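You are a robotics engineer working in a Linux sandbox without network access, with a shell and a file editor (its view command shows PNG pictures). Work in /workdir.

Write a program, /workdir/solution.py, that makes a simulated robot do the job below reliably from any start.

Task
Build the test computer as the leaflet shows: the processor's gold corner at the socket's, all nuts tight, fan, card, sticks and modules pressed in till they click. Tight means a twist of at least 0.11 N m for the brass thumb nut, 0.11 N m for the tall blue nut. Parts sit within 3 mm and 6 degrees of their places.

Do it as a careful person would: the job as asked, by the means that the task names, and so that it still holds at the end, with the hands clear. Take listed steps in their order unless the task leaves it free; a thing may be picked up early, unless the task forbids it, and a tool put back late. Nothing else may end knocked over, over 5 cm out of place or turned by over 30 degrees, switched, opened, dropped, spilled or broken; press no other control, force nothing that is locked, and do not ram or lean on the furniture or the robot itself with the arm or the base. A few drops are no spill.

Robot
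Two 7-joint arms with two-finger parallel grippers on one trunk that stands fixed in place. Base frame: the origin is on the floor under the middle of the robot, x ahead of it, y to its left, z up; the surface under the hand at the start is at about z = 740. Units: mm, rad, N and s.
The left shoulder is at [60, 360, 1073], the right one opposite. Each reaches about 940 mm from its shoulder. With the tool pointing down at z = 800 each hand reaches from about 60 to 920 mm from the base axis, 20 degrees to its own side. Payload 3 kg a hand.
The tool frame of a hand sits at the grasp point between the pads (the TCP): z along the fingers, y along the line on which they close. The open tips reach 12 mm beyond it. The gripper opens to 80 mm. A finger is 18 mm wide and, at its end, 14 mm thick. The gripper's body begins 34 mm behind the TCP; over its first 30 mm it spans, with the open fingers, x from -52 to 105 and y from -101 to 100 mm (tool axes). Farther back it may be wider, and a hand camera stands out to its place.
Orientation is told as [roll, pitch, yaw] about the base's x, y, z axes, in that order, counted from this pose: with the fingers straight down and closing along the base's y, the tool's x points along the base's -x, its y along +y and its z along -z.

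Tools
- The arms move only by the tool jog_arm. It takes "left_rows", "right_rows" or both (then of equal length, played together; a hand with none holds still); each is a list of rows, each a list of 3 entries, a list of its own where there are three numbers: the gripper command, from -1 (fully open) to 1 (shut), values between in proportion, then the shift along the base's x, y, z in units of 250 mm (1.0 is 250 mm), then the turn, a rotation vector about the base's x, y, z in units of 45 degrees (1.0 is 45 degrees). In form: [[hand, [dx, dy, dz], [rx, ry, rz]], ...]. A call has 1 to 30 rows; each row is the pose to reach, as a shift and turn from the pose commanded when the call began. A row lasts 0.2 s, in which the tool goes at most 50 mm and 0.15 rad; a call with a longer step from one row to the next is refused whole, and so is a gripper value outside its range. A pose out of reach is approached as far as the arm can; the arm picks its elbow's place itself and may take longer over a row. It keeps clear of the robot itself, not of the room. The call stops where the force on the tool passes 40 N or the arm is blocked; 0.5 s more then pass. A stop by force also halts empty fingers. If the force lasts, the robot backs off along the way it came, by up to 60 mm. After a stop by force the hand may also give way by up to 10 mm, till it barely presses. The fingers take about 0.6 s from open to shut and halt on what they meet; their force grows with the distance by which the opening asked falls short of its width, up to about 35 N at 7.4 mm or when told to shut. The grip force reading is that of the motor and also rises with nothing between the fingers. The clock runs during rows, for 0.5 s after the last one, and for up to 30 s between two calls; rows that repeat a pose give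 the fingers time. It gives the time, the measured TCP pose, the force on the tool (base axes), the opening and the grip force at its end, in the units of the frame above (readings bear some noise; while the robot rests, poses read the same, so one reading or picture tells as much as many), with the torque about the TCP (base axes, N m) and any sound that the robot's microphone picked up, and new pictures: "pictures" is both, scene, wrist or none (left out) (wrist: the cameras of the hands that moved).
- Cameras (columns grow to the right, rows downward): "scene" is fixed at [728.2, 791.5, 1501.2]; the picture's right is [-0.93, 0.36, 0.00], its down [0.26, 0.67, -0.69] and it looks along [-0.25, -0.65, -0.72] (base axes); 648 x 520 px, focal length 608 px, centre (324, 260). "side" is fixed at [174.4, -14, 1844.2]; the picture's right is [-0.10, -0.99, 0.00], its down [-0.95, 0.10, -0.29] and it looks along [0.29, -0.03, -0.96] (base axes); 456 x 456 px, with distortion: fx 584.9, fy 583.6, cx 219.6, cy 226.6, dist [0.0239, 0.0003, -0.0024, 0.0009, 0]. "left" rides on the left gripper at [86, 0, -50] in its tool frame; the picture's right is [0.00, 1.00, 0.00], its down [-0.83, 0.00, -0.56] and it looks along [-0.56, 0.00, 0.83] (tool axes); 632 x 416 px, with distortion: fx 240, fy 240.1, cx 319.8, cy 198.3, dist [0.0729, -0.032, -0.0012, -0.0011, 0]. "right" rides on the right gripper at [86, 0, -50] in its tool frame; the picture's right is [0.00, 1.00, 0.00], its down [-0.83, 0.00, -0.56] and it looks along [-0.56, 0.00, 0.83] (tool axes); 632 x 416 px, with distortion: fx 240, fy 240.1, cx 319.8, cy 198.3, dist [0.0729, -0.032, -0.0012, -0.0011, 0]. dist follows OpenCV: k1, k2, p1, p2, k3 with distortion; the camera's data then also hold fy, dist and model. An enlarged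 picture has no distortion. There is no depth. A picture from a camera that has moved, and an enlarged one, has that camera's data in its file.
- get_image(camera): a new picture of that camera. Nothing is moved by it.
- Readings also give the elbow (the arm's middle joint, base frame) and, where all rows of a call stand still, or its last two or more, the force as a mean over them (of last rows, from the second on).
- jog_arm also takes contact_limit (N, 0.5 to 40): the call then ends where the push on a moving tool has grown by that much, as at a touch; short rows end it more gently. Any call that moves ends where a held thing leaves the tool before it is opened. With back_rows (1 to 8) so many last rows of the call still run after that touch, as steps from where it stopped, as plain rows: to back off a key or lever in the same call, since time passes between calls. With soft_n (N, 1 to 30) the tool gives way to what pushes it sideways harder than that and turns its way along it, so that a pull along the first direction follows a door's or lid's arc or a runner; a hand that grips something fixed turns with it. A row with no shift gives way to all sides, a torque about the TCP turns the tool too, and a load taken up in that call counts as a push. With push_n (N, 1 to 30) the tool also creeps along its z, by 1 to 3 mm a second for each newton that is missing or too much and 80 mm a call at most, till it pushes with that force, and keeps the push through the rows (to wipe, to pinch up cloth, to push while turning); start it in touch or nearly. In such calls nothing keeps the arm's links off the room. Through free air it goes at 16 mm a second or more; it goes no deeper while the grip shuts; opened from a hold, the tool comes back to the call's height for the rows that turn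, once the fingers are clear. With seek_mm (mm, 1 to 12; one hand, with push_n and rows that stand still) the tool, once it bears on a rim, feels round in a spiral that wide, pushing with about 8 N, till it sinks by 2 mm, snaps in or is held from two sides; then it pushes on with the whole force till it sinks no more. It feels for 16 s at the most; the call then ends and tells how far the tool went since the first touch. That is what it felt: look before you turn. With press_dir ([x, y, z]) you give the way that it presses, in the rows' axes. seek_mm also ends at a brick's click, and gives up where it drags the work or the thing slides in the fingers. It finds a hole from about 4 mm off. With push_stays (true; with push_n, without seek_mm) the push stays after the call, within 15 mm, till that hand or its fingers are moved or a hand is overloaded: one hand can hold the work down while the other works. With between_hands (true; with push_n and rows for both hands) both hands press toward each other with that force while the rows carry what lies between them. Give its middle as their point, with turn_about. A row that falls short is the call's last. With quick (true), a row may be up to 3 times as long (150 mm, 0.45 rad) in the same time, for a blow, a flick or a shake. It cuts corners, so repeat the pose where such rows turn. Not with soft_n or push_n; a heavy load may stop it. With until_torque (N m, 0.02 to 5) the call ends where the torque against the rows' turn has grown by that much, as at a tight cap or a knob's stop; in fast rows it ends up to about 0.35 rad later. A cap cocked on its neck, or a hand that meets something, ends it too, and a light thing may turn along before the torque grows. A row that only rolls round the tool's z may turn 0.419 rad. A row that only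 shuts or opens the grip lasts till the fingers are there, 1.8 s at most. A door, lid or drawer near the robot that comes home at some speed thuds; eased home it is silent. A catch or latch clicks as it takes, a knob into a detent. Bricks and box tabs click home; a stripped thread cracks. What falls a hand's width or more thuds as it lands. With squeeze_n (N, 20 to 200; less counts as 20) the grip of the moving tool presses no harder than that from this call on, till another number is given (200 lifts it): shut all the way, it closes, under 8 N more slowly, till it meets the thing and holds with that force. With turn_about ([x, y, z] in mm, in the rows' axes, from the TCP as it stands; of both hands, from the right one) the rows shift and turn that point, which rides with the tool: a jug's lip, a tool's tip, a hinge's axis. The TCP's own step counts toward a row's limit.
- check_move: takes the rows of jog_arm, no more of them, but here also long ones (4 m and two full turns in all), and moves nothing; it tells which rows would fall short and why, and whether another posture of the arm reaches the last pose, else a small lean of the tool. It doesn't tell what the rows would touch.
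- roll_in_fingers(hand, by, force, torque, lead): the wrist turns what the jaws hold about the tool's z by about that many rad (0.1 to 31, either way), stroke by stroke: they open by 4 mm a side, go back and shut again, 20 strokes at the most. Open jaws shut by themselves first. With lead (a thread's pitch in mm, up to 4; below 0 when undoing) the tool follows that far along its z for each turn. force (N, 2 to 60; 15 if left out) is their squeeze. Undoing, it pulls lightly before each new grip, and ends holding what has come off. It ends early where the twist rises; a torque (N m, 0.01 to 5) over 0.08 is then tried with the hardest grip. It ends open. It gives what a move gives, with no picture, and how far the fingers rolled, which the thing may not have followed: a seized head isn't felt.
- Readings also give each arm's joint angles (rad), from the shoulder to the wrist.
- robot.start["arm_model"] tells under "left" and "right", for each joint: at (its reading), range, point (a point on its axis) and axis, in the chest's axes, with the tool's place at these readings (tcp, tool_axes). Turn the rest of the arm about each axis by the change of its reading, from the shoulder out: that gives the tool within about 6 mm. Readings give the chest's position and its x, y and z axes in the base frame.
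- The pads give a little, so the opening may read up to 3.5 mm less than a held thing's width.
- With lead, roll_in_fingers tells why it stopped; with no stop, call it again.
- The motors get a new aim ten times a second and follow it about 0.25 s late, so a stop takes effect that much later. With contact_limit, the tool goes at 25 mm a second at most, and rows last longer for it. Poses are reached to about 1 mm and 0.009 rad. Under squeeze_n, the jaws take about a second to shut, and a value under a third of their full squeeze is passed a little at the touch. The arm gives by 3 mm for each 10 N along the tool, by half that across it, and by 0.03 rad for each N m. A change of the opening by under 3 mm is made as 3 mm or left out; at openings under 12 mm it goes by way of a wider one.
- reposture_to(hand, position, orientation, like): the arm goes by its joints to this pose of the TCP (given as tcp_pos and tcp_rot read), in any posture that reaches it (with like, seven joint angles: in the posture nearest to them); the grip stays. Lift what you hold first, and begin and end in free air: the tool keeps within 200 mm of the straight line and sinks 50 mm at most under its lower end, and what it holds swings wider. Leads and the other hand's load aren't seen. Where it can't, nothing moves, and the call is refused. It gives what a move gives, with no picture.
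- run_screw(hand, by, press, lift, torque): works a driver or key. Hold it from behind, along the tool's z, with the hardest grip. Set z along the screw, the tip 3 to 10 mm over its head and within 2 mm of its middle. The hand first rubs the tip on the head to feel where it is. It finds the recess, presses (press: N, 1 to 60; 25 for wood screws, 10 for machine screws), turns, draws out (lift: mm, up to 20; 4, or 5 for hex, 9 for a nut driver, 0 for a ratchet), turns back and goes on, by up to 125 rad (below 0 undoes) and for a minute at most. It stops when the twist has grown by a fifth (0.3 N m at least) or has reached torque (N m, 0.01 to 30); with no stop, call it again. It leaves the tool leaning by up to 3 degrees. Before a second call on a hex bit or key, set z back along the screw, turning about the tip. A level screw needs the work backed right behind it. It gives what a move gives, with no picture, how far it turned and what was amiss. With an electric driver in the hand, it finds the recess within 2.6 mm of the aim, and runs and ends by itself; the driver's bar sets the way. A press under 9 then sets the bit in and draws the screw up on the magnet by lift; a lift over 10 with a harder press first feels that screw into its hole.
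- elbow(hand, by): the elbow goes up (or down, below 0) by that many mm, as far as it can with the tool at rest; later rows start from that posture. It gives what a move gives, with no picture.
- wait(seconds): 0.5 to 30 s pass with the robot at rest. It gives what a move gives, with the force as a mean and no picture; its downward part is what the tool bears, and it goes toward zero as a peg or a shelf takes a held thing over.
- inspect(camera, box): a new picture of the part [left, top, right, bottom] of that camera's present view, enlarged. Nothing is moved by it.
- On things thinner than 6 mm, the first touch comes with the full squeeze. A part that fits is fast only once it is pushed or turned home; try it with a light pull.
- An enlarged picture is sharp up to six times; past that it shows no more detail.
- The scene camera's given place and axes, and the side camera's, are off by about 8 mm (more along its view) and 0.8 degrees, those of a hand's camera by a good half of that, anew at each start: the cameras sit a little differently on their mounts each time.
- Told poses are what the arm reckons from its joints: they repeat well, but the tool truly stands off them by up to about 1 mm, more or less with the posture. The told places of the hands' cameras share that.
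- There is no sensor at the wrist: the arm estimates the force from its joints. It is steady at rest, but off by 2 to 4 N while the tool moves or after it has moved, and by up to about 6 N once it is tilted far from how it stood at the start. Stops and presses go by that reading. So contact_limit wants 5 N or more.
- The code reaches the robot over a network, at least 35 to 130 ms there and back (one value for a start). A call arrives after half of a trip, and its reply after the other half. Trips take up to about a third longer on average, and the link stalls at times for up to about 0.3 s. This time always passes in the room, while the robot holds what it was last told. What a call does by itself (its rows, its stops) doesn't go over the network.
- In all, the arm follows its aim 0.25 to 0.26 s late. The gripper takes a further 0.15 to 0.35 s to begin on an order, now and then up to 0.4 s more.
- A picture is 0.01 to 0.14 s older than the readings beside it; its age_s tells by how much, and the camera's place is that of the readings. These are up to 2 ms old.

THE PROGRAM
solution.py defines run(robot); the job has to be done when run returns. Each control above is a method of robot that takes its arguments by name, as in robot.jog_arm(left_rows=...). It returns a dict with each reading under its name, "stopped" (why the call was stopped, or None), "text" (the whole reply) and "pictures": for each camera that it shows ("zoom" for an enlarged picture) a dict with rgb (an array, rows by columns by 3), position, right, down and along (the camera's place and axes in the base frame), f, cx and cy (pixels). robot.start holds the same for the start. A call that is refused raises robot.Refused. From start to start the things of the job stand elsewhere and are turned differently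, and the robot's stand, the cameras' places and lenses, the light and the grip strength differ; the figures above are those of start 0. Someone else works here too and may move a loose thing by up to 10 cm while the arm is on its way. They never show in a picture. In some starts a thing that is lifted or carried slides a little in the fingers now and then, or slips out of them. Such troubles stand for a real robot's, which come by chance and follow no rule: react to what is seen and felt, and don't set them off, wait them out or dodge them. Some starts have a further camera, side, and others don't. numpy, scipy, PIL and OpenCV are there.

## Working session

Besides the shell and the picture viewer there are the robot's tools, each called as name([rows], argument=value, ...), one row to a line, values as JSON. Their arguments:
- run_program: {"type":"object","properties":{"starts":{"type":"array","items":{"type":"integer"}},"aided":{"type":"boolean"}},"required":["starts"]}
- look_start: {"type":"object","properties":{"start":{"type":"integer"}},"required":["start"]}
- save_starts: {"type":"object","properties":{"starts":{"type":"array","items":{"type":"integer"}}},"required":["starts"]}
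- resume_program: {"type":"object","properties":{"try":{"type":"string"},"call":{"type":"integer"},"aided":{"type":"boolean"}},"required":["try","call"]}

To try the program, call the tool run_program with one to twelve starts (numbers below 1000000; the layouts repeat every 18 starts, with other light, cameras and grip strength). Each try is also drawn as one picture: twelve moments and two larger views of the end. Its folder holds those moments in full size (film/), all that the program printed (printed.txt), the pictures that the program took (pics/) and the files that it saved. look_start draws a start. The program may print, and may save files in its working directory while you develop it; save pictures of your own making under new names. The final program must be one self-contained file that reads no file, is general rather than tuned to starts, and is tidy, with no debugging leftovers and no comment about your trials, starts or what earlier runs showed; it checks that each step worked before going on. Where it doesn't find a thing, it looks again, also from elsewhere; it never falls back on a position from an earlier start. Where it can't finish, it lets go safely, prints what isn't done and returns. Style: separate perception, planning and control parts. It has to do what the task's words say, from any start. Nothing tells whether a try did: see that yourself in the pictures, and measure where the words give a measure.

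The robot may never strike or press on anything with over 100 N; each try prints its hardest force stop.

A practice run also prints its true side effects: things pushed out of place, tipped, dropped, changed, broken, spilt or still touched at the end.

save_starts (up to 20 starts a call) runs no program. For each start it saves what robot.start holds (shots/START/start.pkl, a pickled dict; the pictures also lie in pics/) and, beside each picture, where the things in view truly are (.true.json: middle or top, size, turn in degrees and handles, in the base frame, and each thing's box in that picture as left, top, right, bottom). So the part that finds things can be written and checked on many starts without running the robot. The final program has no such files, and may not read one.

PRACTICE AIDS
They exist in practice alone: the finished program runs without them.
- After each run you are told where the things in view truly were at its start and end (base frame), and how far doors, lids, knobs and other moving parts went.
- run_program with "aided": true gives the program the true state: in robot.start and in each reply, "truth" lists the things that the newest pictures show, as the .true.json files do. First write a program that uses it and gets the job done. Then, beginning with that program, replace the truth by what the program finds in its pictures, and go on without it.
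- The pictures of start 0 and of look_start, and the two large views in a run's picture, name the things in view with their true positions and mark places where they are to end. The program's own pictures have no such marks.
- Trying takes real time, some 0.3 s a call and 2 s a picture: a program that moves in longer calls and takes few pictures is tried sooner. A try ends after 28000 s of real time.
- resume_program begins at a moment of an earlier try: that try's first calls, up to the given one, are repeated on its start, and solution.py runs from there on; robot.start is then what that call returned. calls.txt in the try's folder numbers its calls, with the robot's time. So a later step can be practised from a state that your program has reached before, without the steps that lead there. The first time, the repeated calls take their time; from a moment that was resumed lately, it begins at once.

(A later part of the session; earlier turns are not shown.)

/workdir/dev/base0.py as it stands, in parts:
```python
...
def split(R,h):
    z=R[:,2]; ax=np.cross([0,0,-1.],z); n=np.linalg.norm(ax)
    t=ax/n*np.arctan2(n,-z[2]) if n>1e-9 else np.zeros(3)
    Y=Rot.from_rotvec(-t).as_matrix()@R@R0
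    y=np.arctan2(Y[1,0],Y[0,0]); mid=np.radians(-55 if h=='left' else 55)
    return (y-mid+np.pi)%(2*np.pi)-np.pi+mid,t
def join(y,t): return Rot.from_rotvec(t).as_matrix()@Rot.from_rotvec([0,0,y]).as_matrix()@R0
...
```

View /workdir/v/a.png

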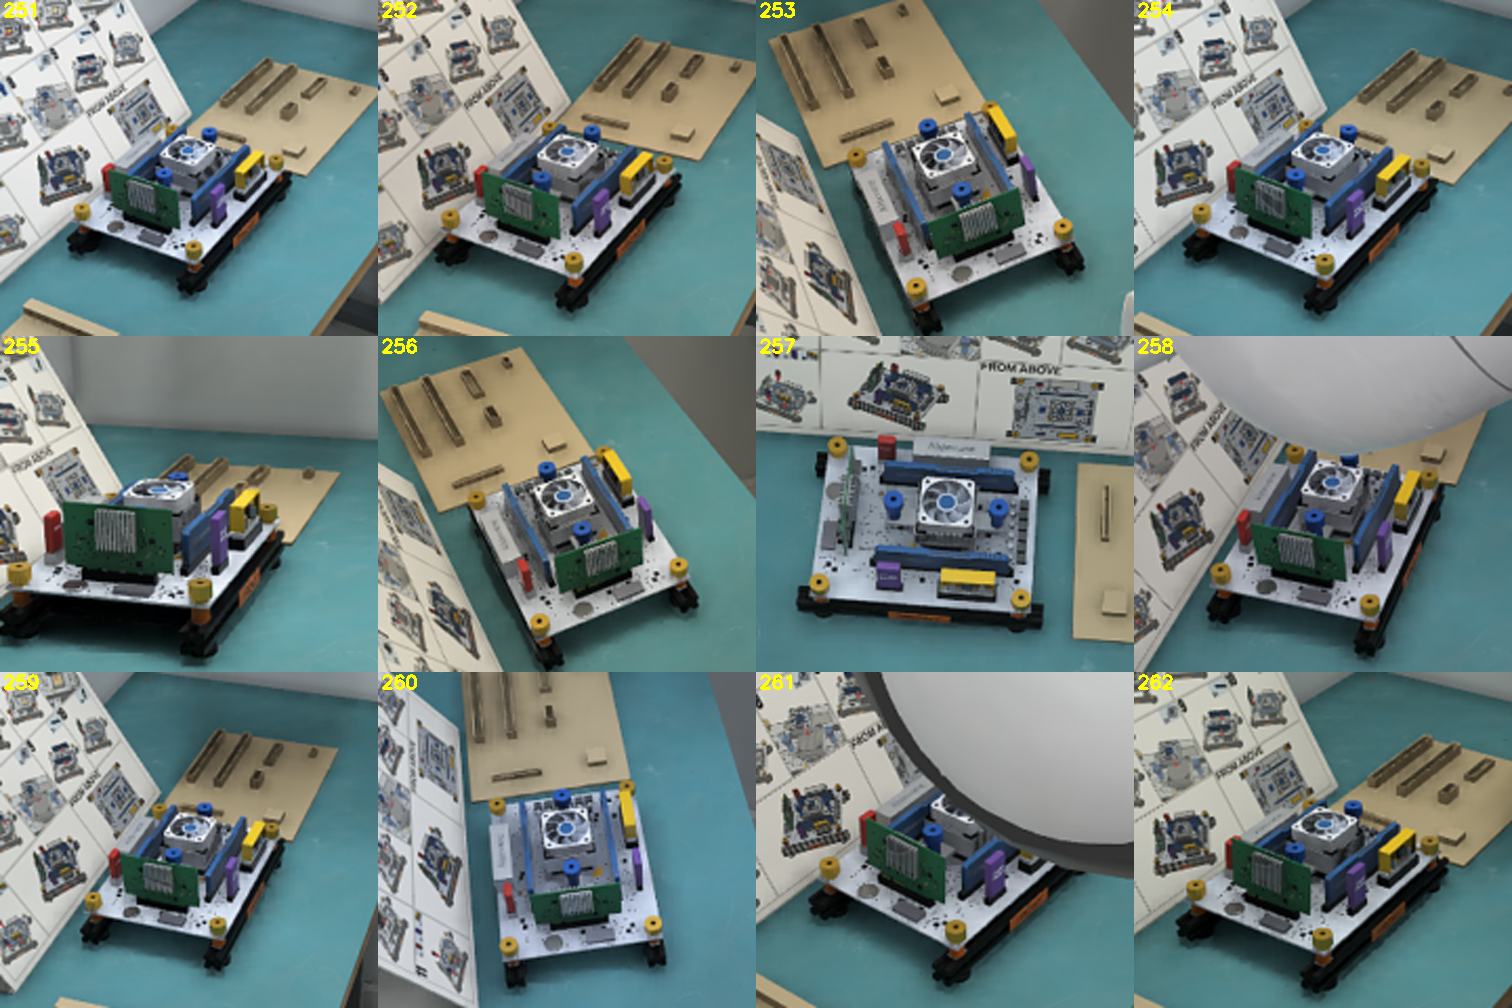

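View /workdir/runs/042_start258/film.png

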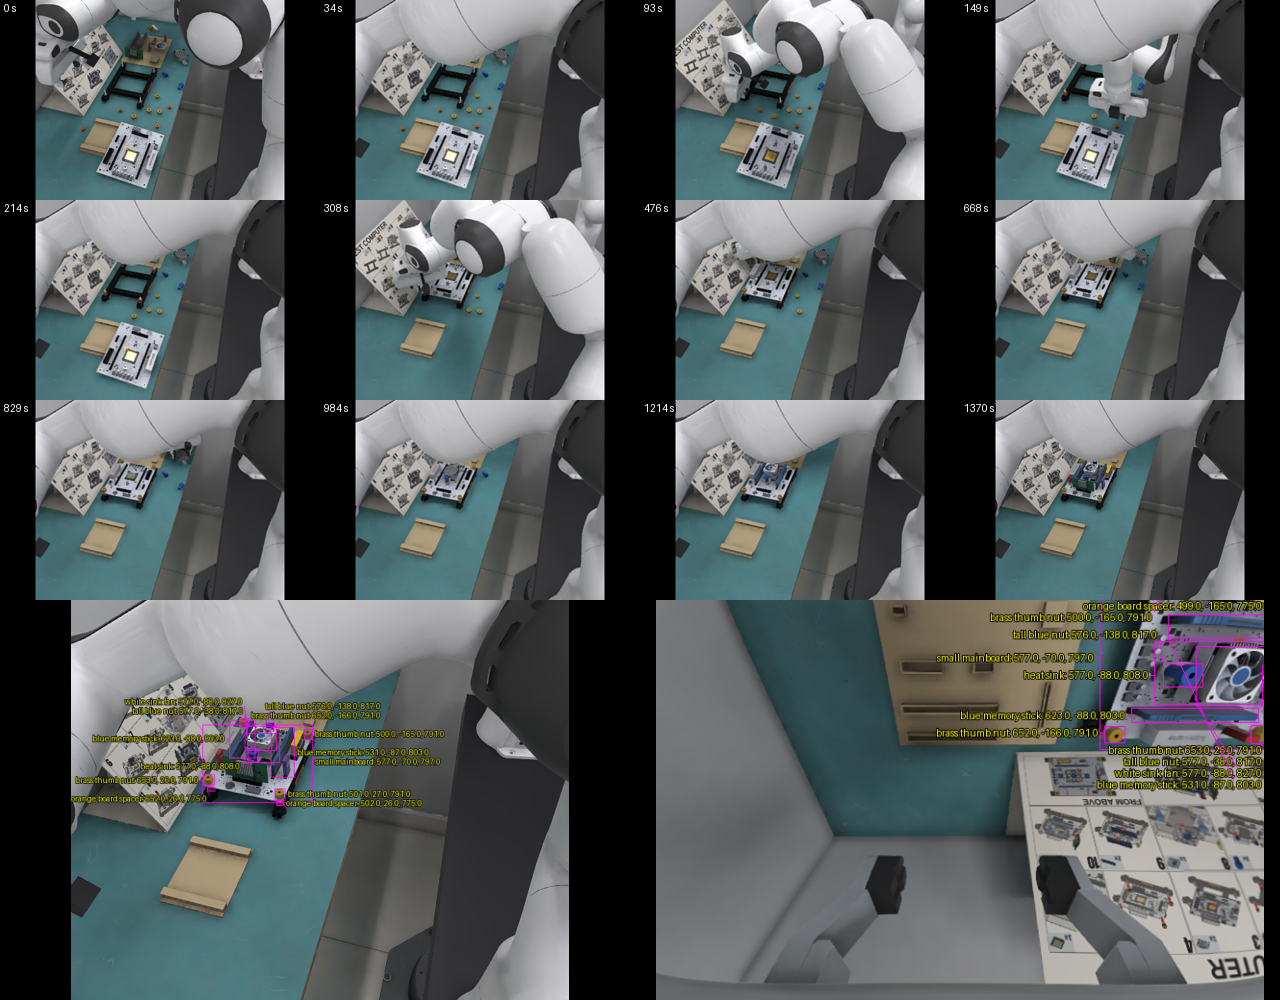

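```bash
cd /workdir && sed -n 300,500p solution.py
```

```text
    which they close. The TCP may stay short of the spot by up to slack. plays tell by how much the
    fingers open to take the part and to let it go; risk is what speaks against the pinch.
    A pinch that does not close along one of the part's own axes is rough: the part may turn in it.
    One that has only the fingers' tips on the part needs them to point a certain way."""

    def __init__(self, spot, width, axis, slack, plays=(8.0, 8.0), risk=0.0, pointing=None):
        self.spot, self.width, self.slack, self.plays, self.risk = np.array(spot, float), width, slack, plays, risk
        self.rough, self.pointing = not isinstance(axis, str), pointing
        self.axis = axis if self.rough else np.eye(3)['xyz'.index(axis)]


class Kind:
    """What is known of a sort of part.

    tints are the colours that give it away, the surest first; turns are the yaws at which it looks and
    fits the same (ANY_TURN for a round one) and lies the other ways in which it may come to rest.
    A part that is pressed in has a crown: where shut fingers can push it, and with which yaw.
    """

    def __init__(self, name, count, solids, tints, pinches=(), turns=(0,), lies=(), crown=None):
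        self.name, self.count, self.solids, self.tints = name, count, solids, tints
        self.pinches, self.turns, self.round, self.crown = pinches, turns, turns is ANY_TURN, crown
        self.bodies = [solid for solid in solids if not solid.flat]
        self.against_board = [solid.untinted() if solid.tint == 'grey' else solid for solid in solids]
        self.corners = np.vstack([solid.corners for solid in self.bodies])
        self.middle = (self.corners.min(0) + self.corners.max(0)) / 2
        self.radius = np.linalg.norm(self.corners - self.middle, axis=1).max()
        self.skin = np.vstack([solid.skin() for solid in self.bodies])
        self.rests = [np.eye(4)] + [self.resting(pose @ shift(*-self.middle)) for pose in lies]

    def resting(self, pose):
        """The pose, lowered or raised till the part rests on the level of the origin."""
        return shift(z=-carry(pose, self.corners)[:, 2].min()) @ pose


ANY_TURN = tuple(range(0, 360, 15))
CORNER_STUDS = [(x, y) for x in (76, -76) for y in (96, -96)]
RAIL_TOP, FRAME_STUD_TOP, SPACER_HEIGHT = 28.0, 53.5, 14.0
BOARD_TOP, SOCKET_FLOOR, SLOT_FLOOR, BOARD_STUD_TOP = 1.6, 5.6, 3.5, 31.4
SOCKET = (0, -18)
SINK_STUDS = [(0, 32), (0, -68)]
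STICK_SLOTS = [(46, -18), (-46, -18)]
CARD_SLOT, RED_SLOT, PURPLE_SLOT, YELLOW_SLOT = (0.3, 74), (70, 46), (-70, 30), (-70, -44)
PROCESSOR_TOP, SINK_EAR_TOP, SINK_TOP = 5.0, 7.5, 25.8

FRAME = Kind('frame', 1, [
    *[block(x, 0, 19.4, 240, (8, 27.6), 'dark', 'outline') for x in (-76, 76)],
    *[block(0, y, 132.6, 19.4, (8, 27.6), 'dark', 'outline') for y in (-59.7, 59.7)],
    *[block(x, y, 11.4, 15.9, (RAIL_TOP, RAIL_TOP), 'light') for x, y in CORNER_STUDS],
    *[rod(x, y, 5, (RAIL_TOP, FRAME_STUD_TOP), None, 'outline') for x, y in CORNER_STUDS],
    *[rod(x, y, 18, (0, 8), None, 'none') for x, y in CORNER_STUDS],
    box((14, 22), (-22, 22), (86.3, 86.3), 'orange', 'none', turn(y=-90)),
], ['dark'], turns=(0, 180))

BOARD = Kind('mainboard', 1, [
    block(0, 0, 170, 212, (0.2, BOARD_TOP), 'light', 'outline'),
    block(74.5, -18, 20.4, 75.5, (BOARD_TOP, 28.3)),
    *[rod(x, y, size, (BOARD_TOP, BOARD_TOP), tint) for x, y in CORNER_STUDS
      for size, tint in ((10.9, 'gold'), (6.1, None))],
    *[block(*slot, 6.9, 139, (BOARD_TOP, 8.6), 'dark', 'outline') for slot in STICK_SLOTS],
    block(*CARD_SLOT, 61.6, 8, (BOARD_TOP, 11.5), 'dark', 'outline'),
    block(*PURPLE_SLOT, 6.9, 25.5, (BOARD_TOP, 8.6), 'dark', 'outline'),
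    block(*YELLOW_SLOT, 15.4, 56.2, (BOARD_TOP, 12.6), 'dark', 'outline'),
    block(*RED_SLOT, 10.5, 18.2, (BOARD_TOP, 11.5), None, 'outline'),
    block(*SOCKET, 46, 46, (BOARD_TOP, SOCKET_FLOOR), 'dark', 'outline'),
    block(*SOCKET, 32.1, 32.1, (SOCKET_FLOOR, SOCKET_FLOOR), 'gold'),
    Solid([(-17.5, 14.6), (-32.3, 14.6), (-32.3, -0.2)], BOARD_TOP, BOARD_TOP, 'gold'),
    block(-19.9, 94, 29.9, 13.9, (BOARD_TOP, 6.4)), rod(30, 94, 19.4, (BOARD_TOP, 4.4), None, 'outline'),
    block(0, -90, 70, 20, (BOARD_TOP, 10), None, 'none'),
    *[rod(x, y, 10, (BOARD_TOP, 13.1), None, 'none') for x, y in SINK_STUDS],
    *[rod(x, y, 5, (13.1, BOARD_STUD_TOP), None, 'none') for x, y in SINK_STUDS],
], ['light'], [Pinch((*SINK_STUDS[0], 15.5), 10, 'y', 0), Pinch((74.5, -10, 25), 20.4, 'x', 4)])

SPACER = Kind('spacer', 4, [
    rod(0, 0, 14, (0, SPACER_HEIGHT), 'orange', 'outline'), rod(0, 0, 5.9, (SPACER_HEIGHT, SPACER_HEIGHT)),
], ['orange'], [Pinch((0, 0, 10), 14, 'y', 8)], ANY_TURN, [turn(y=90), turn(y=-90)])

BRASS_NUT = Kind('brass nut', 4, [
    rod(0, 0, 13.4, (0, 3.7), 'gold', 'outline'), rod(0, 0, 18.5, (3.7, 14.8), 'gold', 'outline'),
    rod(0, 0, 5.6, (14.8, 14.8)), rod(0, 0, 5.6, (0, 0), at=turn(x=180)),
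], ['gold'], [Pinch((0, 0, 12), 18.5, 'y', 9)], ANY_TURN, [turn(y=90), turn(y=180)])

BLUE_NUT = Kind('blue nut', 2, [
    rod(0, 0, 13, (0, 20), 'blue', 'outline'), rod(0, 0, 18.6, (20, 31), 'blue', 'outline'),
    rod(0, 0, 5.6, (31, 31)), rod(0, 0, 5.6, (0, 0), at=turn(x=180)),
], ['blue'], [Pinch((0, 0, 27), 18.6, 'y', 9), Pinch((0, 0, 15.5), 31, 'z', 9)], ANY_TURN, [turn(y=81.5), turn(y=180)])

PROCESSOR = Kind('processor', 1, [
    Solid([(-19.9, -19.9), (19.9, -19.9), (19.9, 19.9), (-14, 19.9), (-19.9, 14)], 0, 1.6, 'green', 'outline'),
    Solid(chamfered(33, 33, 1.7), 1.6, 4.6, 'grey', 'outline'),
    Solid([(-14.6, 14.6), (-14.6, 2.9), (-2.9, 14.6)], PROCESSOR_TOP, PROCESSOR_TOP, 'gold'),
], ['green', 'grey'], [
    *[Pinch((0, 0, 13.7), 33, axis, 0, (4.5, 14)) for axis in 'yx'],
    *[Pinch((0, 0, 11), 40, axis, 2) for axis in 'yx']])

SINK = Kind('heat sink', 1, [
    block(0, 0, 56.2, 58.2, (3.5, SINK_TOP), 'grey', 'outline'), block(0, 0, 18.1, 118.2, (3.5, SINK_EAR_TOP), 'grey'),
    block(0, 0, 34, 34, (0, 3.5), None, 'none'),
    *[rod(0, y, 6.1, (SINK_EAR_TOP, SINK_EAR_TOP)) for y in (-50, 50)],
    *[block(x * a, y * b, c, d, (SINK_TOP, 29.3), 'dark', 'outline') for x in (-1, 1) for y in (-1, 1)
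      for a, b, c, d in ((26.7, 22.7, 2.3, 10.3), (22.7, 26.7, 10.3, 2.3))],
], ['grey'], [Pinch((0, 0, 22), 56.2, 'x', 6), Pinch((0, 0, 24), 58.2, 'y', 6)], (0, 180))

FAN = Kind('fan', 1, [
    Solid(chamfered(50, 50, 3.2), 0, 14.9, 'grey'), rod(0, 0, 46.8, (14.9, 14.9)),
    rod(0, 0, 15.4, (14.9, 14.9), 'blue', 'none'),
    *[rod(x, y, 4.7, (14.9, 14.9)) for x in (-20, 20) for y in (-20, 20)],
    rod(0, 0, 46.8, (0, 0), at=turn(x=180)), rod(0, 0, 21, (0, 0), 'light', at=turn(x=180)),
], ['blue', 'grey'], [Pinch((0, 0, 15), 50, axis, 4) for axis in 'xy'], (0, 90, 180, 270),
    crown=((0, 0, 14.9), 0))

STICK = Kind('memory stick', 2, [
    Solid([(-63.7, 4.9), (63.7, 4.9), (63.7, 30.6), (-63.7, 30.6)], -3.3, 3.3, 'blue', 'outline', ALONG_X),
    Solid([(10.5, 30.6), (63.5, 30.6), (60.2, 34), (14.4, 34)], -3.3, 3.3, 'blue', 'outline', ALONG_X),
    Solid([(-25.3, 30.6), (-63.5, 30.6), (-60.2, 34), (-29.1, 34)], -3.3, 3.3, 'blue', 'outline', ALONG_X),
    block(0, 0, 1.3, 133.4, (0, 16), None, 'none'),
], ['blue'], [*[Pinch((0, y, 28), 6.6, 'x', 6) for y in (0, 52, -52)],
              *[Pinch((0, y, 17), 34, 'z', 9.7) for y in (40, -40, 0, 57, -57)]],
    lies=[turn(y=90), turn(y=-90)], crown=((0, -6, 30.6), 0))

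CARD = Kind('network card', 1, [
    box((-46.1, 46.1), (-0.8, 0.8), (9, 62.2), 'green', 'outline'),
    box((-16, 16), (-7, 7), (26.3, 58.6), 'grey', 'outline'),
    box((26.5, 45.4), (-6, -0.8), (21, 36)), box((-28.2, 28.2), (-0.8, 0.8), (0, 9), None, 'none'),
], ['green'], [Pinch((0, 0, 50), 14, 'y', 6), *[Pinch((x, 0, 35.6), 53.2, 'z', 9) for x in (39, -39)],
               *[Pinch((0, 14.2 * y, z), 32, axis, 0, pointing=(0, -y, 0))
                 for y in (-1, 1) for z, axis in ((46, 'x'), (42.5, 'z'))]],
    lies=[turn(x=90), turn(x=-90)], crown=((0, 0, 62.2), 90))

RED = Kind('red module', 1, [
    Solid(chamfered(8.6, 17.7, 1.6), 10, 41.2, 'red', 'outline'), block(0, 0, 4.5, 12.2, (0, 10), None, 'none'),
], ['red'], [Pinch((0, 0, 35), 17.8, 'y', 8), Pinch((0, 0, 10), 17.8, 'y', 9), Pinch((0, 0, 10), 8.6, 'x', 7)],
    lies=[turn(y=90)], crown=((0, 0, 41.2), 0))

PURPLE = Kind('purple module', 1, [
    Solid(chamfered(7.8, 21.8, 0.6), 6, 45.5, 'purple', 'outline'), block(0, 0, 1.6, 20.2, (0, 6), None, 'none'),
], ['purple'], [Pinch((0, 0, 45), 7.8, 'x', 6, (14, 6)), Pinch((0, 0, 39), 21.8, 'y', 8, risk=10),
                Pinch((0, 0, 9), 21.8, 'y', 9.5), Pinch((0, 0, 9), 7.8, 'x', 7)],
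    lies=[turn(y=90)], crown=((0, 0, 45.5), 0))

YELLOW = Kind('yellow module', 1, [
    block(0, 0, 13, 50.2, (35.5, 37.5), 'gold', 'outline'), block(5.5, 0, 2, 46.2, (13.5, 35.4), 'gold', 'outline'),
    *[block(0, y, 13, 2, (13.5, 35.5), 'gold', 'outline') for y in (-24.1, 24.1)],
    block(0, 0, 9.2, 50.7, (0, 9.4), 'grey', 'outline'), block(0, 0, 12.8, 52, (9.4, 13.5), 'grey', 'outline'),
    block(1, 0, 7, 9.6, (20.5, 30.5), 'plain', 'none'), *[rod(0, y, 5, (13.5, 24), 'plain', 'none') for y in (-14, 14)],
], ['gold'], [Pinch((0, 0, 28), 51, 'y', 12), Pinch((0, 0, 17), 51, 'y', 9), Pinch((0, 0, 6), 52, 'y', 9)],
    lies=[turn(y=90), turn(y=-90)], crown=((0, 0, 37.5), 0))

KINDS = [BOARD, FRAME, STICK, CARD, YELLOW, FAN, SINK, PROCESSOR, RED, PURPLE, BLUE_NUT, BRASS_NUT, SPACER]
# Thin parts that stand only in a holder or slot and go in only one way round; some do not show which.
UNMARKED = [RED, PURPLE]
KEYED = [STICK, CARD, YELLOW] + UNMARKED
# Parts that one hand alone cannot turn over.
SQUAT = [PROCESSOR, SINK, FAN]
# Parts whose outline is much the same whether they stand or lie.
STUBBY = [SPACER, BRASS_NUT]


class Place:
    """Where a part belongs, in the frame's axes.

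    Coming down, the part meets its stud or slot at entry above that, and it is surely
    on or in it at inside. There it is left to slide, or it is pressed or screwed home.
    """

    def __init__(self, kind, spot, height, entry, inside, fixing=None):
        self.kind, self.pose = kind, shift(*spot, height)
        self.entry, self.inside, self.fixing = entry, inside, fixing


BOARD_LEVEL = RAIL_TOP + SPACER_HEIGHT + 0.2
SINK_LEVEL = BOARD_LEVEL + SOCKET_FLOOR + PROCESSOR_TOP
SLOT_LEVEL = BOARD_LEVEL + SLOT_FLOOR
FRAME_PLACE = Place(FRAME, (0, 0), 0, 0, 0)
BOARD_PLACE = Place(BOARD, (0, 0), BOARD_LEVEL, FRAME_STUD_TOP - BOARD_LEVEL, 6)

# The leaflet's steps; within one step the order is free.
STEPS = [
    [Place(SPACER, stud, RAIL_TOP, FRAME_STUD_TOP - RAIL_TOP, 12) for stud in CORNER_STUDS],
    [BOARD_PLACE],
    [Place(BRASS_NUT, stud, BOARD_LEVEL + BOARD_TOP, 9.7, 7.3, 'screw') for stud in CORNER_STUDS],
    [Place(PROCESSOR, SOCKET, BOARD_LEVEL + SOCKET_FLOOR, 4, 3.5)],
    [Place(SINK, SOCKET, SINK_LEVEL, 17.3, 5)],
    [Place(BLUE_NUT, stud, SINK_LEVEL + SINK_EAR_TOP, 13.3, 11, 'screw') for stud in SINK_STUDS],
    [Place(FAN, SOCKET, SINK_LEVEL + SINK_TOP, 5, 3, 'press')],
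    [Place(STICK, slot, SLOT_LEVEL, 5.1, 3.3, 'press') for slot in STICK_SLOTS],
    [Place(CARD, CARD_SLOT, SLOT_LEVEL, 8, 5, 'press')],
    [Place(RED, RED_SLOT, SLOT_LEVEL, 8, 5, 'press')],
    [Place(PURPLE, PURPLE_SLOT, SLOT_LEVEL, 5.1, 3.3, 'press')],
    [Place(YELLOW, YELLOW_SLOT, SLOT_LEVEL, 9.1, 6.5, 'press')],
]

# The bench and what is fixed on it, about the middle of the parts tray. Walls bound it at the rear and right.
TRAY_TOP = 5.0
TRAY = Kind('tray', 1, [block(0, 0, 199, 249, (0, TRAY_TOP), 'tan', 'outline')], ['tan'], turns=(0, 180))
BENCH_X, BENCH_Y = (-235, 305), (-300, 850)
PEDESTAL = block(-61.7, 84.5, 30, 30, (TRAY_TOP, 14))
HOLDERS = [block(40.3, -40.3, 12.5, 141, (TRAY_TOP, 22)), block(82.3, -40.3, 12.5, 141, (TRAY_TOP, 22)),
           block(40.5, 92.3, 64, 9, (TRAY_TOP, 16)), block(-12.1, 4.6, 13, 28, (TRAY_TOP, 21)),
           block(-67.9, -95.4, 9, 17, (TRAY_TOP, 14)), block(-12.3, -73.5, 15, 56, (TRAY_TOP, 15))]
ON_BOARD_REST = shift(-4.5, 555, 16)
```

```bash
cd /workdir; head -c 1500 runs/042_start253/calls.txt; echo; grep -c . runs/042_start253/calls.txt; grep -n -E "roll_in|until_torque" runs/042_start253/calls.txt | cut -c1-260 | head -60
```

```text
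1 1.2 s jog_arm
2 3.3 s jog_arm
3 4.5 s wait
4 4.6 s inspect
5 6.8 s jog_arm
6 8.0 s wait
7 8.1 s inspect
8 8.2 s inspect
9 9.9 s jog_arm
10 11.7 s jog_arm
11 12.8 s wait
12 12.9 s inspect
13 14.9 s jog_arm
14 16.1 s wait
15 16.2 s inspect
16 16.3 s inspect
17 17.6 s jog_arm
18 18.9 s wait
19 19.0 s inspect
20 19.2 s inspect
21 20.2 s jog_arm
22 21.4 s wait
23 21.5 s inspect
24 23.7 s jog_arm
25 24.8 s wait
26 24.9 s inspect
27 27.1 s jog_arm
28 30.5 s jog_arm
29 31.7 s wait
30 31.8 s inspect
31 32.7 s inspect
32 33.2 s inspect
33 34.0 s inspect
34 34.6 s inspect
35 35.1 s inspect
36 35.3 s inspect
37 35.6 s inspect
38 36.5 s inspect
39 36.8 s inspect
40 37.1 s inspect
41 37.3 s inspect
42 37.5 s inspect
43 37.8 s inspect
44 40.8 s jog_arm
45 42.0 s wait
46 42.1 s inspect
47 44.3 s inspect
48 45.5 s inspect
49 45.8 s inspect
50 46.1 s inspect
51 46.4 s inspect
52 46.6 s inspect
53 46.9 s inspect
54 49.1 s jog_arm
55 51.8 s jog_arm
56 52.9 s wait
57 53.0 s inspect
58 53.5 s inspect
59 54.3 s inspect
60 56.6 s jog_arm
61 57.7 s wait
62 57.8 s inspect
63 58.0 s inspect
64 59.7 s jog_arm
65 60.9 s wait
66 61.0 s inspect
67 72.2 s jog_arm
68 73.4 s wait
69 73.5 s inspect
70 74.8 s jog_arm
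71 77.0 s jog_arm
72 78.7 s jog_arm
73 79.8 s wait
74 79.9 s inspect
75 81.4 s jog_arm
76 83.6 s jog_arm
77 84.8 s wait
78 85.0 s inspect
79 85.2 s inspect
80 85.5 s inspect
81 86.8 s jog_arm
82 89.5 s jog_arm
83 91.1 s jog_arm
84 93.1 s jog_arm
85 94.3 s wait
86 94.4 s inspect
87 100.3 s jog_arm
748
```

```bash
cd /workdir && grep -n "def " src/54_handling.py src/50_hand.py src/60_job.py; grep -n -A75 "def screw" src/54_handling.py | head -170
```

```text
src/54_handling.py:15:    def __init__(self, link, hands, scene):
src/54_handling.py:21:    def travel(self, hand, target, load=None, opening=None):
src/54_handling.py:29:    def follow_route(self, hand, target, load=None, opening=None):
src/54_handling.py:45:    def move(self, hand, *targets, load=None, **options):
src/54_handling.py:55:    def look_at(self, target, distance, **wishes):
src/54_handling.py:63:    def look_around(self, hand):
src/54_handling.py:68:    def examine(self, thing):
src/54_handling.py:77:    def check_build(self, hand, place=None, load=None):
src/54_handling.py:83:    def carry_out(self, transfer):
src/54_handling.py:107:    def drag(self, hand, transfer):
src/54_handling.py:117:    def pick(self, hand, transfer):
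src/54_handling.py:151:    def hand_over(self, load, taker, handover):
src/54_handling.py:155:        def aside(hand, tool):
src/54_handling.py:181:    def lower(self, load, goal, entry, enough=0.0):
src/54_handling.py:196:    def height(self, load, goal):
src/54_handling.py:200:    def let_go(self, load):
src/54_handling.py:207:    def withdraw(self, hand):
src/54_handling.py:212:    def set_down(self, load, goal):
src/54_handling.py:229:    def put_back(self, load):
src/54_handling.py:247:    def seat(self, bring_in, load, place, planned):
src/54_handling.py:263:    def insert(self, load, place, spin):
src/54_handling.py:268:        def hover():
src/54_handling.py:290:    def comes_free(self, load):
src/54_handling.py:299:    def straighten(self, load, place, spin):
src/54_handling.py:308:    def check_seated(self, hand, thing):
src/54_handling.py:325:    def make_fast(self, thing):
src/54_handling.py:333:    def press_home(self, thing):
src/54_handling.py:356:    def screw_home(self, nut):
src/54_handling.py:380:    def standing_out(self, thing):
src/54_handling.py:387:    def __init__(self, hand, sweep, seat, height):
src/54_handling.py:391:    def tool(self, yaw):
src/54_handling.py:394:    def arc(self, start, end):
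src/54_handling.py:398:    def regrip(self, yaw):
src/54_handling.py:403:    def play(self, rows):
src/54_handling.py:412:    def screw(self, turns):
src/54_handling.py:421:    def slips(self):
src/54_handling.py:432:    def tighten(self):
src/50_hand.py:12:    def __init__(self, robot):
src/50_hand.py:17:    def call(self, control, **arguments):
src/50_hand.py:31:    def __init__(self, link, side):
src/50_hand.py:41:    def reading(self, name):
src/50_hand.py:45:    def pose(self):
src/50_hand.py:51:    def position(self):
src/50_hand.py:55:    def width(self):
src/50_hand.py:59:    def joints(self):
src/50_hand.py:62:    def jog(self, poses, openings=None, trim=0.0, **options):
src/50_hand.py:80:    def go(self, *targets, step=40.0, **options):
src/50_hand.py:90:    def push_way(self, force):
src/50_hand.py:94:    def seek(self, force):
src/50_hand.py:98:    def press(self, force):
src/50_hand.py:107:    def give_in(self, unstrained):
src/50_hand.py:114:    def take_posture(self, pose, joints):
src/50_hand.py:122:    def set_fingers(self, opening, **options):
src/50_hand.py:126:    def settle(self):
src/50_hand.py:131:    def snap(self, points=None):
src/50_hand.py:145:    def view(self, points=None, load=None):
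src/50_hand.py:153:    def calibrate(self):
src/60_job.py:14:def calibrate(hand):
src/60_job.py:23:def get_ready(hands):
src/60_job.py:39:    def __init__(self, link, hands, scene):
src/60_job.py:46:    def open_places(self, places):
src/60_job.py:49:    def build(self):
src/60_job.py:56:    def take_step(self, places):
src/60_job.py:73:    def advance(self, places):
src/60_job.py:89:    def settle_doubt(self, thing, places):
src/60_job.py:96:    def next_transfer(self, places):
src/60_job.py:105:    def search(self, kind=None):
src/60_job.py:117:    def track_down(self, kind, traces):
src/60_job.py:129:    def find(self, kind):
src/60_job.py:141:    def follow(self, lead):
src/60_job.py:152:    def recover(self, trouble):
src/60_job.py:162:    def start_over(self, thing):
src/60_job.py:169:    def finish(self):
src/60_job.py:174:def run(robot):
356:    def screw_home(self, nut):
357-        """Turn a nut that sits on its stud, stroke by stroke, till it is tight."""
358-        sweep = self.planner.setting(nut).sweep(nut)
359-        if sweep.cost == np.inf:
360-            raise Trouble(f'no hand gets to turn the {nut.kind.name}')
361-        hand = self.hands[sweep.side]
362-        outlook = shift(z=LOOK_BACK - 10) @ Turning(hand, sweep, self.scene.pose_of(nut.place), 0.0).tool(sweep.first)
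363-        self.travel(hand, outlook, opening=sweep.hold.opening)
364-        self.check_build(hand, nut.place)
365-        self.check_seated(hand, nut)
366-        turning = Turning(hand, sweep, self.scene.pose_of(nut.place), self.standing_out(nut))
367-        self.move(hand, *[shift(z=22) @ turning.tool(sweep.first)] * 2)
368-        hand.go(turning.tool(sweep.first), step=5, contact_limit=10)
369-        try:
370-            tight = turning.tighten()
371-        finally:
372-            hand.set_fingers(sweep.hold.opening)
373-        self.withdraw(hand)
374-        self.check_build(hand, nut.place)
375-        self.check_seated(hand, nut)
376-        if not tight or self.standing_out(nut) > 2.5:
377-            raise Trouble(f'the {nut.kind.name} is not tight')
378-        nut.pose, nut.done = self.scene.pose_of(nut.place), True
379-
380-    def standing_out(self, thing):
381-        return max(0.0, (thing.pose - self.scene.pose_of(thing.place))[2, 3])
382-
383-
384-class Turning:
385-    """A hand at work on a nut, which is thought to stand so high above its seat."""
386-
387-    def __init__(self, hand, sweep, seat, height):
388-        self.hand, self.sweep, self.seat, self.height = hand, sweep, seat[:3, 3], height
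389-        self.span = sweep.first - sweep.last
390-
391-    def tool(self, yaw):
392-        return shift(*self.seat + self.height * UP) @ turn(z=yaw) @ self.sweep.hold.tool
393-
394-    def arc(self, start, end):
395-        step = 22.5 if lean_of(self.sweep.hold.tool) < 0.5 else 8.0
396-        return np.linspace(start, end, int(np.ceil(abs(end - start) / step)) + 1)
397-
398-    def regrip(self, yaw):
399-        """The rows that let go at this yaw, turn back and take the nut anew."""
400-        back = [(self.tool(yaw), self.sweep.hold.opening) for yaw in self.arc(yaw, self.sweep.first)]
401-        return back + [(back[-1][0], 0.0)]
402-
403-    def play(self, rows):
404-        """Play rows that end with the fingers shut on the nut."""
405-        for start in range(0, len(rows), 30):
406-            stopped = self.hand.jog(*zip(*rows[start:start + 30]))['stopped']
407-            if stopped:
408-                raise Trouble(f'the turning was stopped: {stopped}')
409-        if abs(self.hand.width - self.sweep.hold.pinch.width + 1) > 2.5:
410-            raise Trouble('the fingers lost the nut')
411-
412:    def screw(self, turns):
413-        rows, yaws = [], self.arc(self.sweep.first, self.sweep.last)
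414-        for _ in range(int(round(turns * 360 / self.span))):
415-            for yaw in yaws[1:]:
416-                self.height = max(0.0, self.height - THREAD_PITCH * (yaws[0] - yaws[1]) / 360)
417-                rows.append((self.tool(yaw), 0.0))
418-            rows += self.regrip(yaws[-1])
419-        self.play(rows)
420-
421-    def slips(self):
422-        """Whether the nut stands against the full grip, so that its corners pry the pads apart."""
423-        widths = [self.hand.width]
424-        for yaw in self.sweep.first - np.arange(8, min(self.span, 64) + 1, 8):
425-            self.play([(self.tool(yaw), 0.0)])
426-            widths.append(self.hand.width)
427-            if np.ptp(widths) > PRYING and self.hand.reading('wrist_torque')[2] > FIRM_TWIST:
428-                return True
429-        self.play(self.regrip(yaw))
430-        return (widths - np.minimum.accumulate(widths)).max() > PRYING
431-
432-    def tighten(self):
433-        self.play([(self.hand.aim, 0.0)] * 2)
434-        self.screw(self.height / THREAD_PITCH)
435-        for _ in range(8):
436-            if self.slips():
437-                return True
438-            self.screw(0.75)
439-        return False
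440-
441-
```

View /workdir/runs/042_start261/film.png

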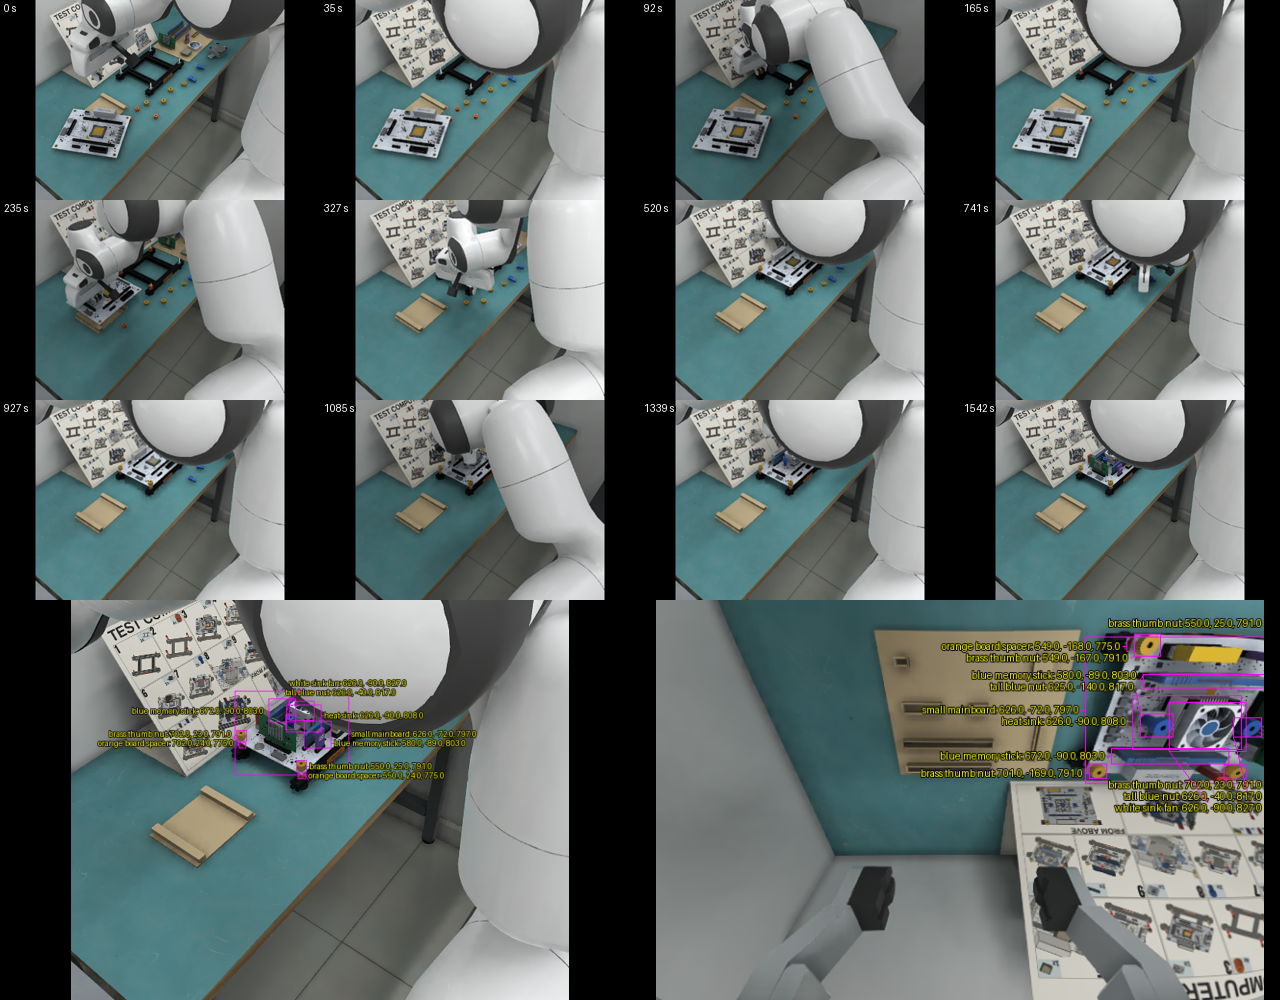

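```bash
cd /workdir && cat > dev/nutcalls.py <<'E'
import sys
for run in sys.argv[1:]:
    rows=[l.split() for l in open(f'/workdir/runs/{run}/calls.txt')]
    n=[int(r[0]) for r in rows]; t=[float(r[1]) for r in rows]; c=[r[3] for r in rows]
    d=[t[0]]+[b-a for a,b in zip(t,t[1:])]
    print(run)
    i=0
    while i<len(c):
        j=i
        while j<len(c) and c[j]=='jog_arm': j+=1
        if j-i>8 and sum(x>5.5 for x in d[i:j])>=3:
            print('  ',n[i],n[j-1],' '.join(f'{x:.1f}' for x in d[i:j]))
        i=j+1
E
python3 dev/nutcalls.py 042_start253 042_start252 042_start251; grep -n -E "^(PRYING|FIRM_TWIST|THREAD_PITCH)" -B1 src/*.py; ls runs/042_start253/film | head -30
```

```text
042_start253
   223 238 1.1 1.6 1.4 9.4 9.7 9.4 9.2 9.4 9.6 9.2 9.6 3.9 0.8 0.8 1.4 1.8
   271 301 1.0 1.6 1.4 8.8 10.2 9.1 9.4 8.6 9.4 7.6 0.8 0.8 0.8 0.8 0.8 0.7 0.8 0.8 2.8 7.4 0.7 0.8 0.8 0.8 0.8 0.8 0.7 0.8 2.6 1.6 1.7
   332 355 1.1 1.6 1.4 8.0 8.2 8.8 7.9 8.4 9.2 5.5 0.7 0.8 0.8 0.8 0.8 0.8 0.7 0.8 2.4 7.6 2.6 0.9 1.5 1.8
   389 417 1.1 1.7 1.4 9.5 9.6 9.6 10.0 10.0 10.1 9.8 9.6 9.6 9.9 0.8 0.8 0.8 0.8 0.8 0.8 0.8 0.7 2.8 9.8 3.8 0.8 0.8 0.7 1.7 1.7
   491 512 1.1 1.6 1.4 7.8 8.6 8.7 8.1 8.8 8.7 8.0 2.6 0.8 0.9 0.8 0.8 0.7 0.8 0.8 0.8 3.2 1.4 1.8
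   544 558 1.2 1.6 1.4 8.0 8.5 8.8 8.6 8.0 8.6 8.2 7.4 0.8 0.7 1.6 1.8
042_start252
   225 244 1.1 1.8 1.3 9.8 10.0 10.3 9.8 9.9 10.2 10.2 10.1 10.3 10.0 0.7 0.8 0.8 0.8 0.8 1.4 1.7
   275 306 1.1 1.6 1.3 9.4 9.5 9.3 9.5 9.6 9.6 9.7 2.6 0.7 0.8 0.7 0.8 0.7 0.8 0.7 0.8 2.8 7.9 0.8 0.7 0.8 0.7 0.8 0.7 0.8 0.8 2.7 1.4 1.7
   336 376 1.1 1.5 1.3 8.0 8.1 8.3 8.6 8.1 8.6 8.3 8.3 8.3 8.4 8.1 8.6 8.0 8.5 8.5 8.5 7.8 8.6 8.6 8.6 8.4 8.3 8.0 8.5 8.3 8.7 8.0 8.3 7.6 8.4 8.3 8.5 8.3 8.2 7.4 1.6 2.3 3.4
   381 409 1.1 1.5 1.6 7.9 8.6 8.4 8.6 8.7 8.3 8.1 8.6 8.2 8.2 8.4 8.4 8.5 8.1 5.5 0.8 0.7 0.8 0.8 0.8 0.8 0.8 0.7 4.2 1.4 1.7
   420 450 1.0 1.6 1.3 8.2 9.0 9.1 8.0 8.5 8.8 8.6 8.5 8.6 8.1 8.4 8.7 8.0 8.4 8.7 7.9 8.5 3.9 0.8 0.8 0.9 0.7 1.0 0.7 0.8 4.0 1.5 1.8
   461 490 1.0 1.6 1.3 8.2 8.6 8.9 7.8 8.3 8.8 7.7 8.4 8.8 8.3 8.3 8.9 8.2 8.1 8.5 8.1 2.6 0.8 0.7 0.8 0.7 0.8 0.8 0.7 4.2 2.0 1.8
   501 528 1.0 1.6 1.4 8.1 8.4 8.9 8.0 8.3 8.7 8.4 8.4 8.7 8.0 8.7 8.9 8.0 8.3 9.0 0.9 0.7 0.8 0.7 0.8 0.7 0.8 4.0 1.8 1.8
   664 685 1.1 1.6 1.3 8.4 8.5 8.8 8.9 8.8 9.1 8.2 2.5 0.8 0.7 0.8 0.8 0.7 0.8 0.7 0.8 2.7 1.8 1.8
   755 770 1.1 1.6 1.4 7.9 8.6 8.5 7.8 8.3 9.0 8.0 8.5 9.0 5.2 0.7 1.5 1.8
   802 825 1.1 1.5 1.2 8.3 8.6 8.7 8.0 8.6 8.8 8.0 8.5 8.8 5.8 0.7 0.8 0.8 0.7 0.8 0.8 0.7 0.8 2.7 1.6 1.8
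042_start251
   201 226 1.0 1.6 1.3 9.1 9.0 9.3 9.7 8.8 9.9 7.7 0.8 0.7 0.8 0.7 0.7 0.8 0.7 0.8 2.5 7.7 0.8 0.7 0.7 0.8 1.3 1.7
   258 285 1.0 1.6 1.3 8.8 9.5 8.9 9.6 9.3 9.4 7.3 0.7 0.8 0.7 0.7 0.8 0.7 0.8 0.7 2.7 7.8 0.7 0.7 0.8 0.7 0.8 0.7 1.5 1.8
   315 332 1.0 1.5 1.4 10.1 9.7 10.2 10.1 9.6 9.5 10.3 9.6 10.3 6.6 0.7 0.7 0.8 1.3 1.7
   362 384 1.0 1.6 1.1 8.0 8.4 8.9 7.7 8.2 8.9 0.8 0.7 0.7 0.8 0.7 0.7 0.8 0.7 3.1 8.2 2.5 0.8 1.3 1.7
   455 469 1.1 1.5 1.3 8.0 8.4 9.1 7.9 8.4 9.3 8.4 8.5 3.9 0.9 1.5 1.7
   555 569 1.1 1.5 1.4 8.1 8.5 8.8 8.1 8.6 8.5 7.9 7.2 0.7 0.7 1.4 1.7
src/54_handling.py-6-TOUCH_N, FEEL_N, PRESS_N = 6, 8, 30
src/54_handling.py:7:THREAD_PITCH = 0.8
src/54_handling.py-8-# What shows that a nut is tight: the mm by which it pries the pads apart, and the N m with which it resists.
src/54_handling.py:9:PRYING, FIRM_TWIST = 0.45, 0.25
00_0s.png
01_36s.png
02_91s.png
03_136s.png
04_201s.png
05_292s.png
06_466s.png
07_651s.png
08_818s.png
09_962s.png
10_1196s.png
11_1394s.png
```

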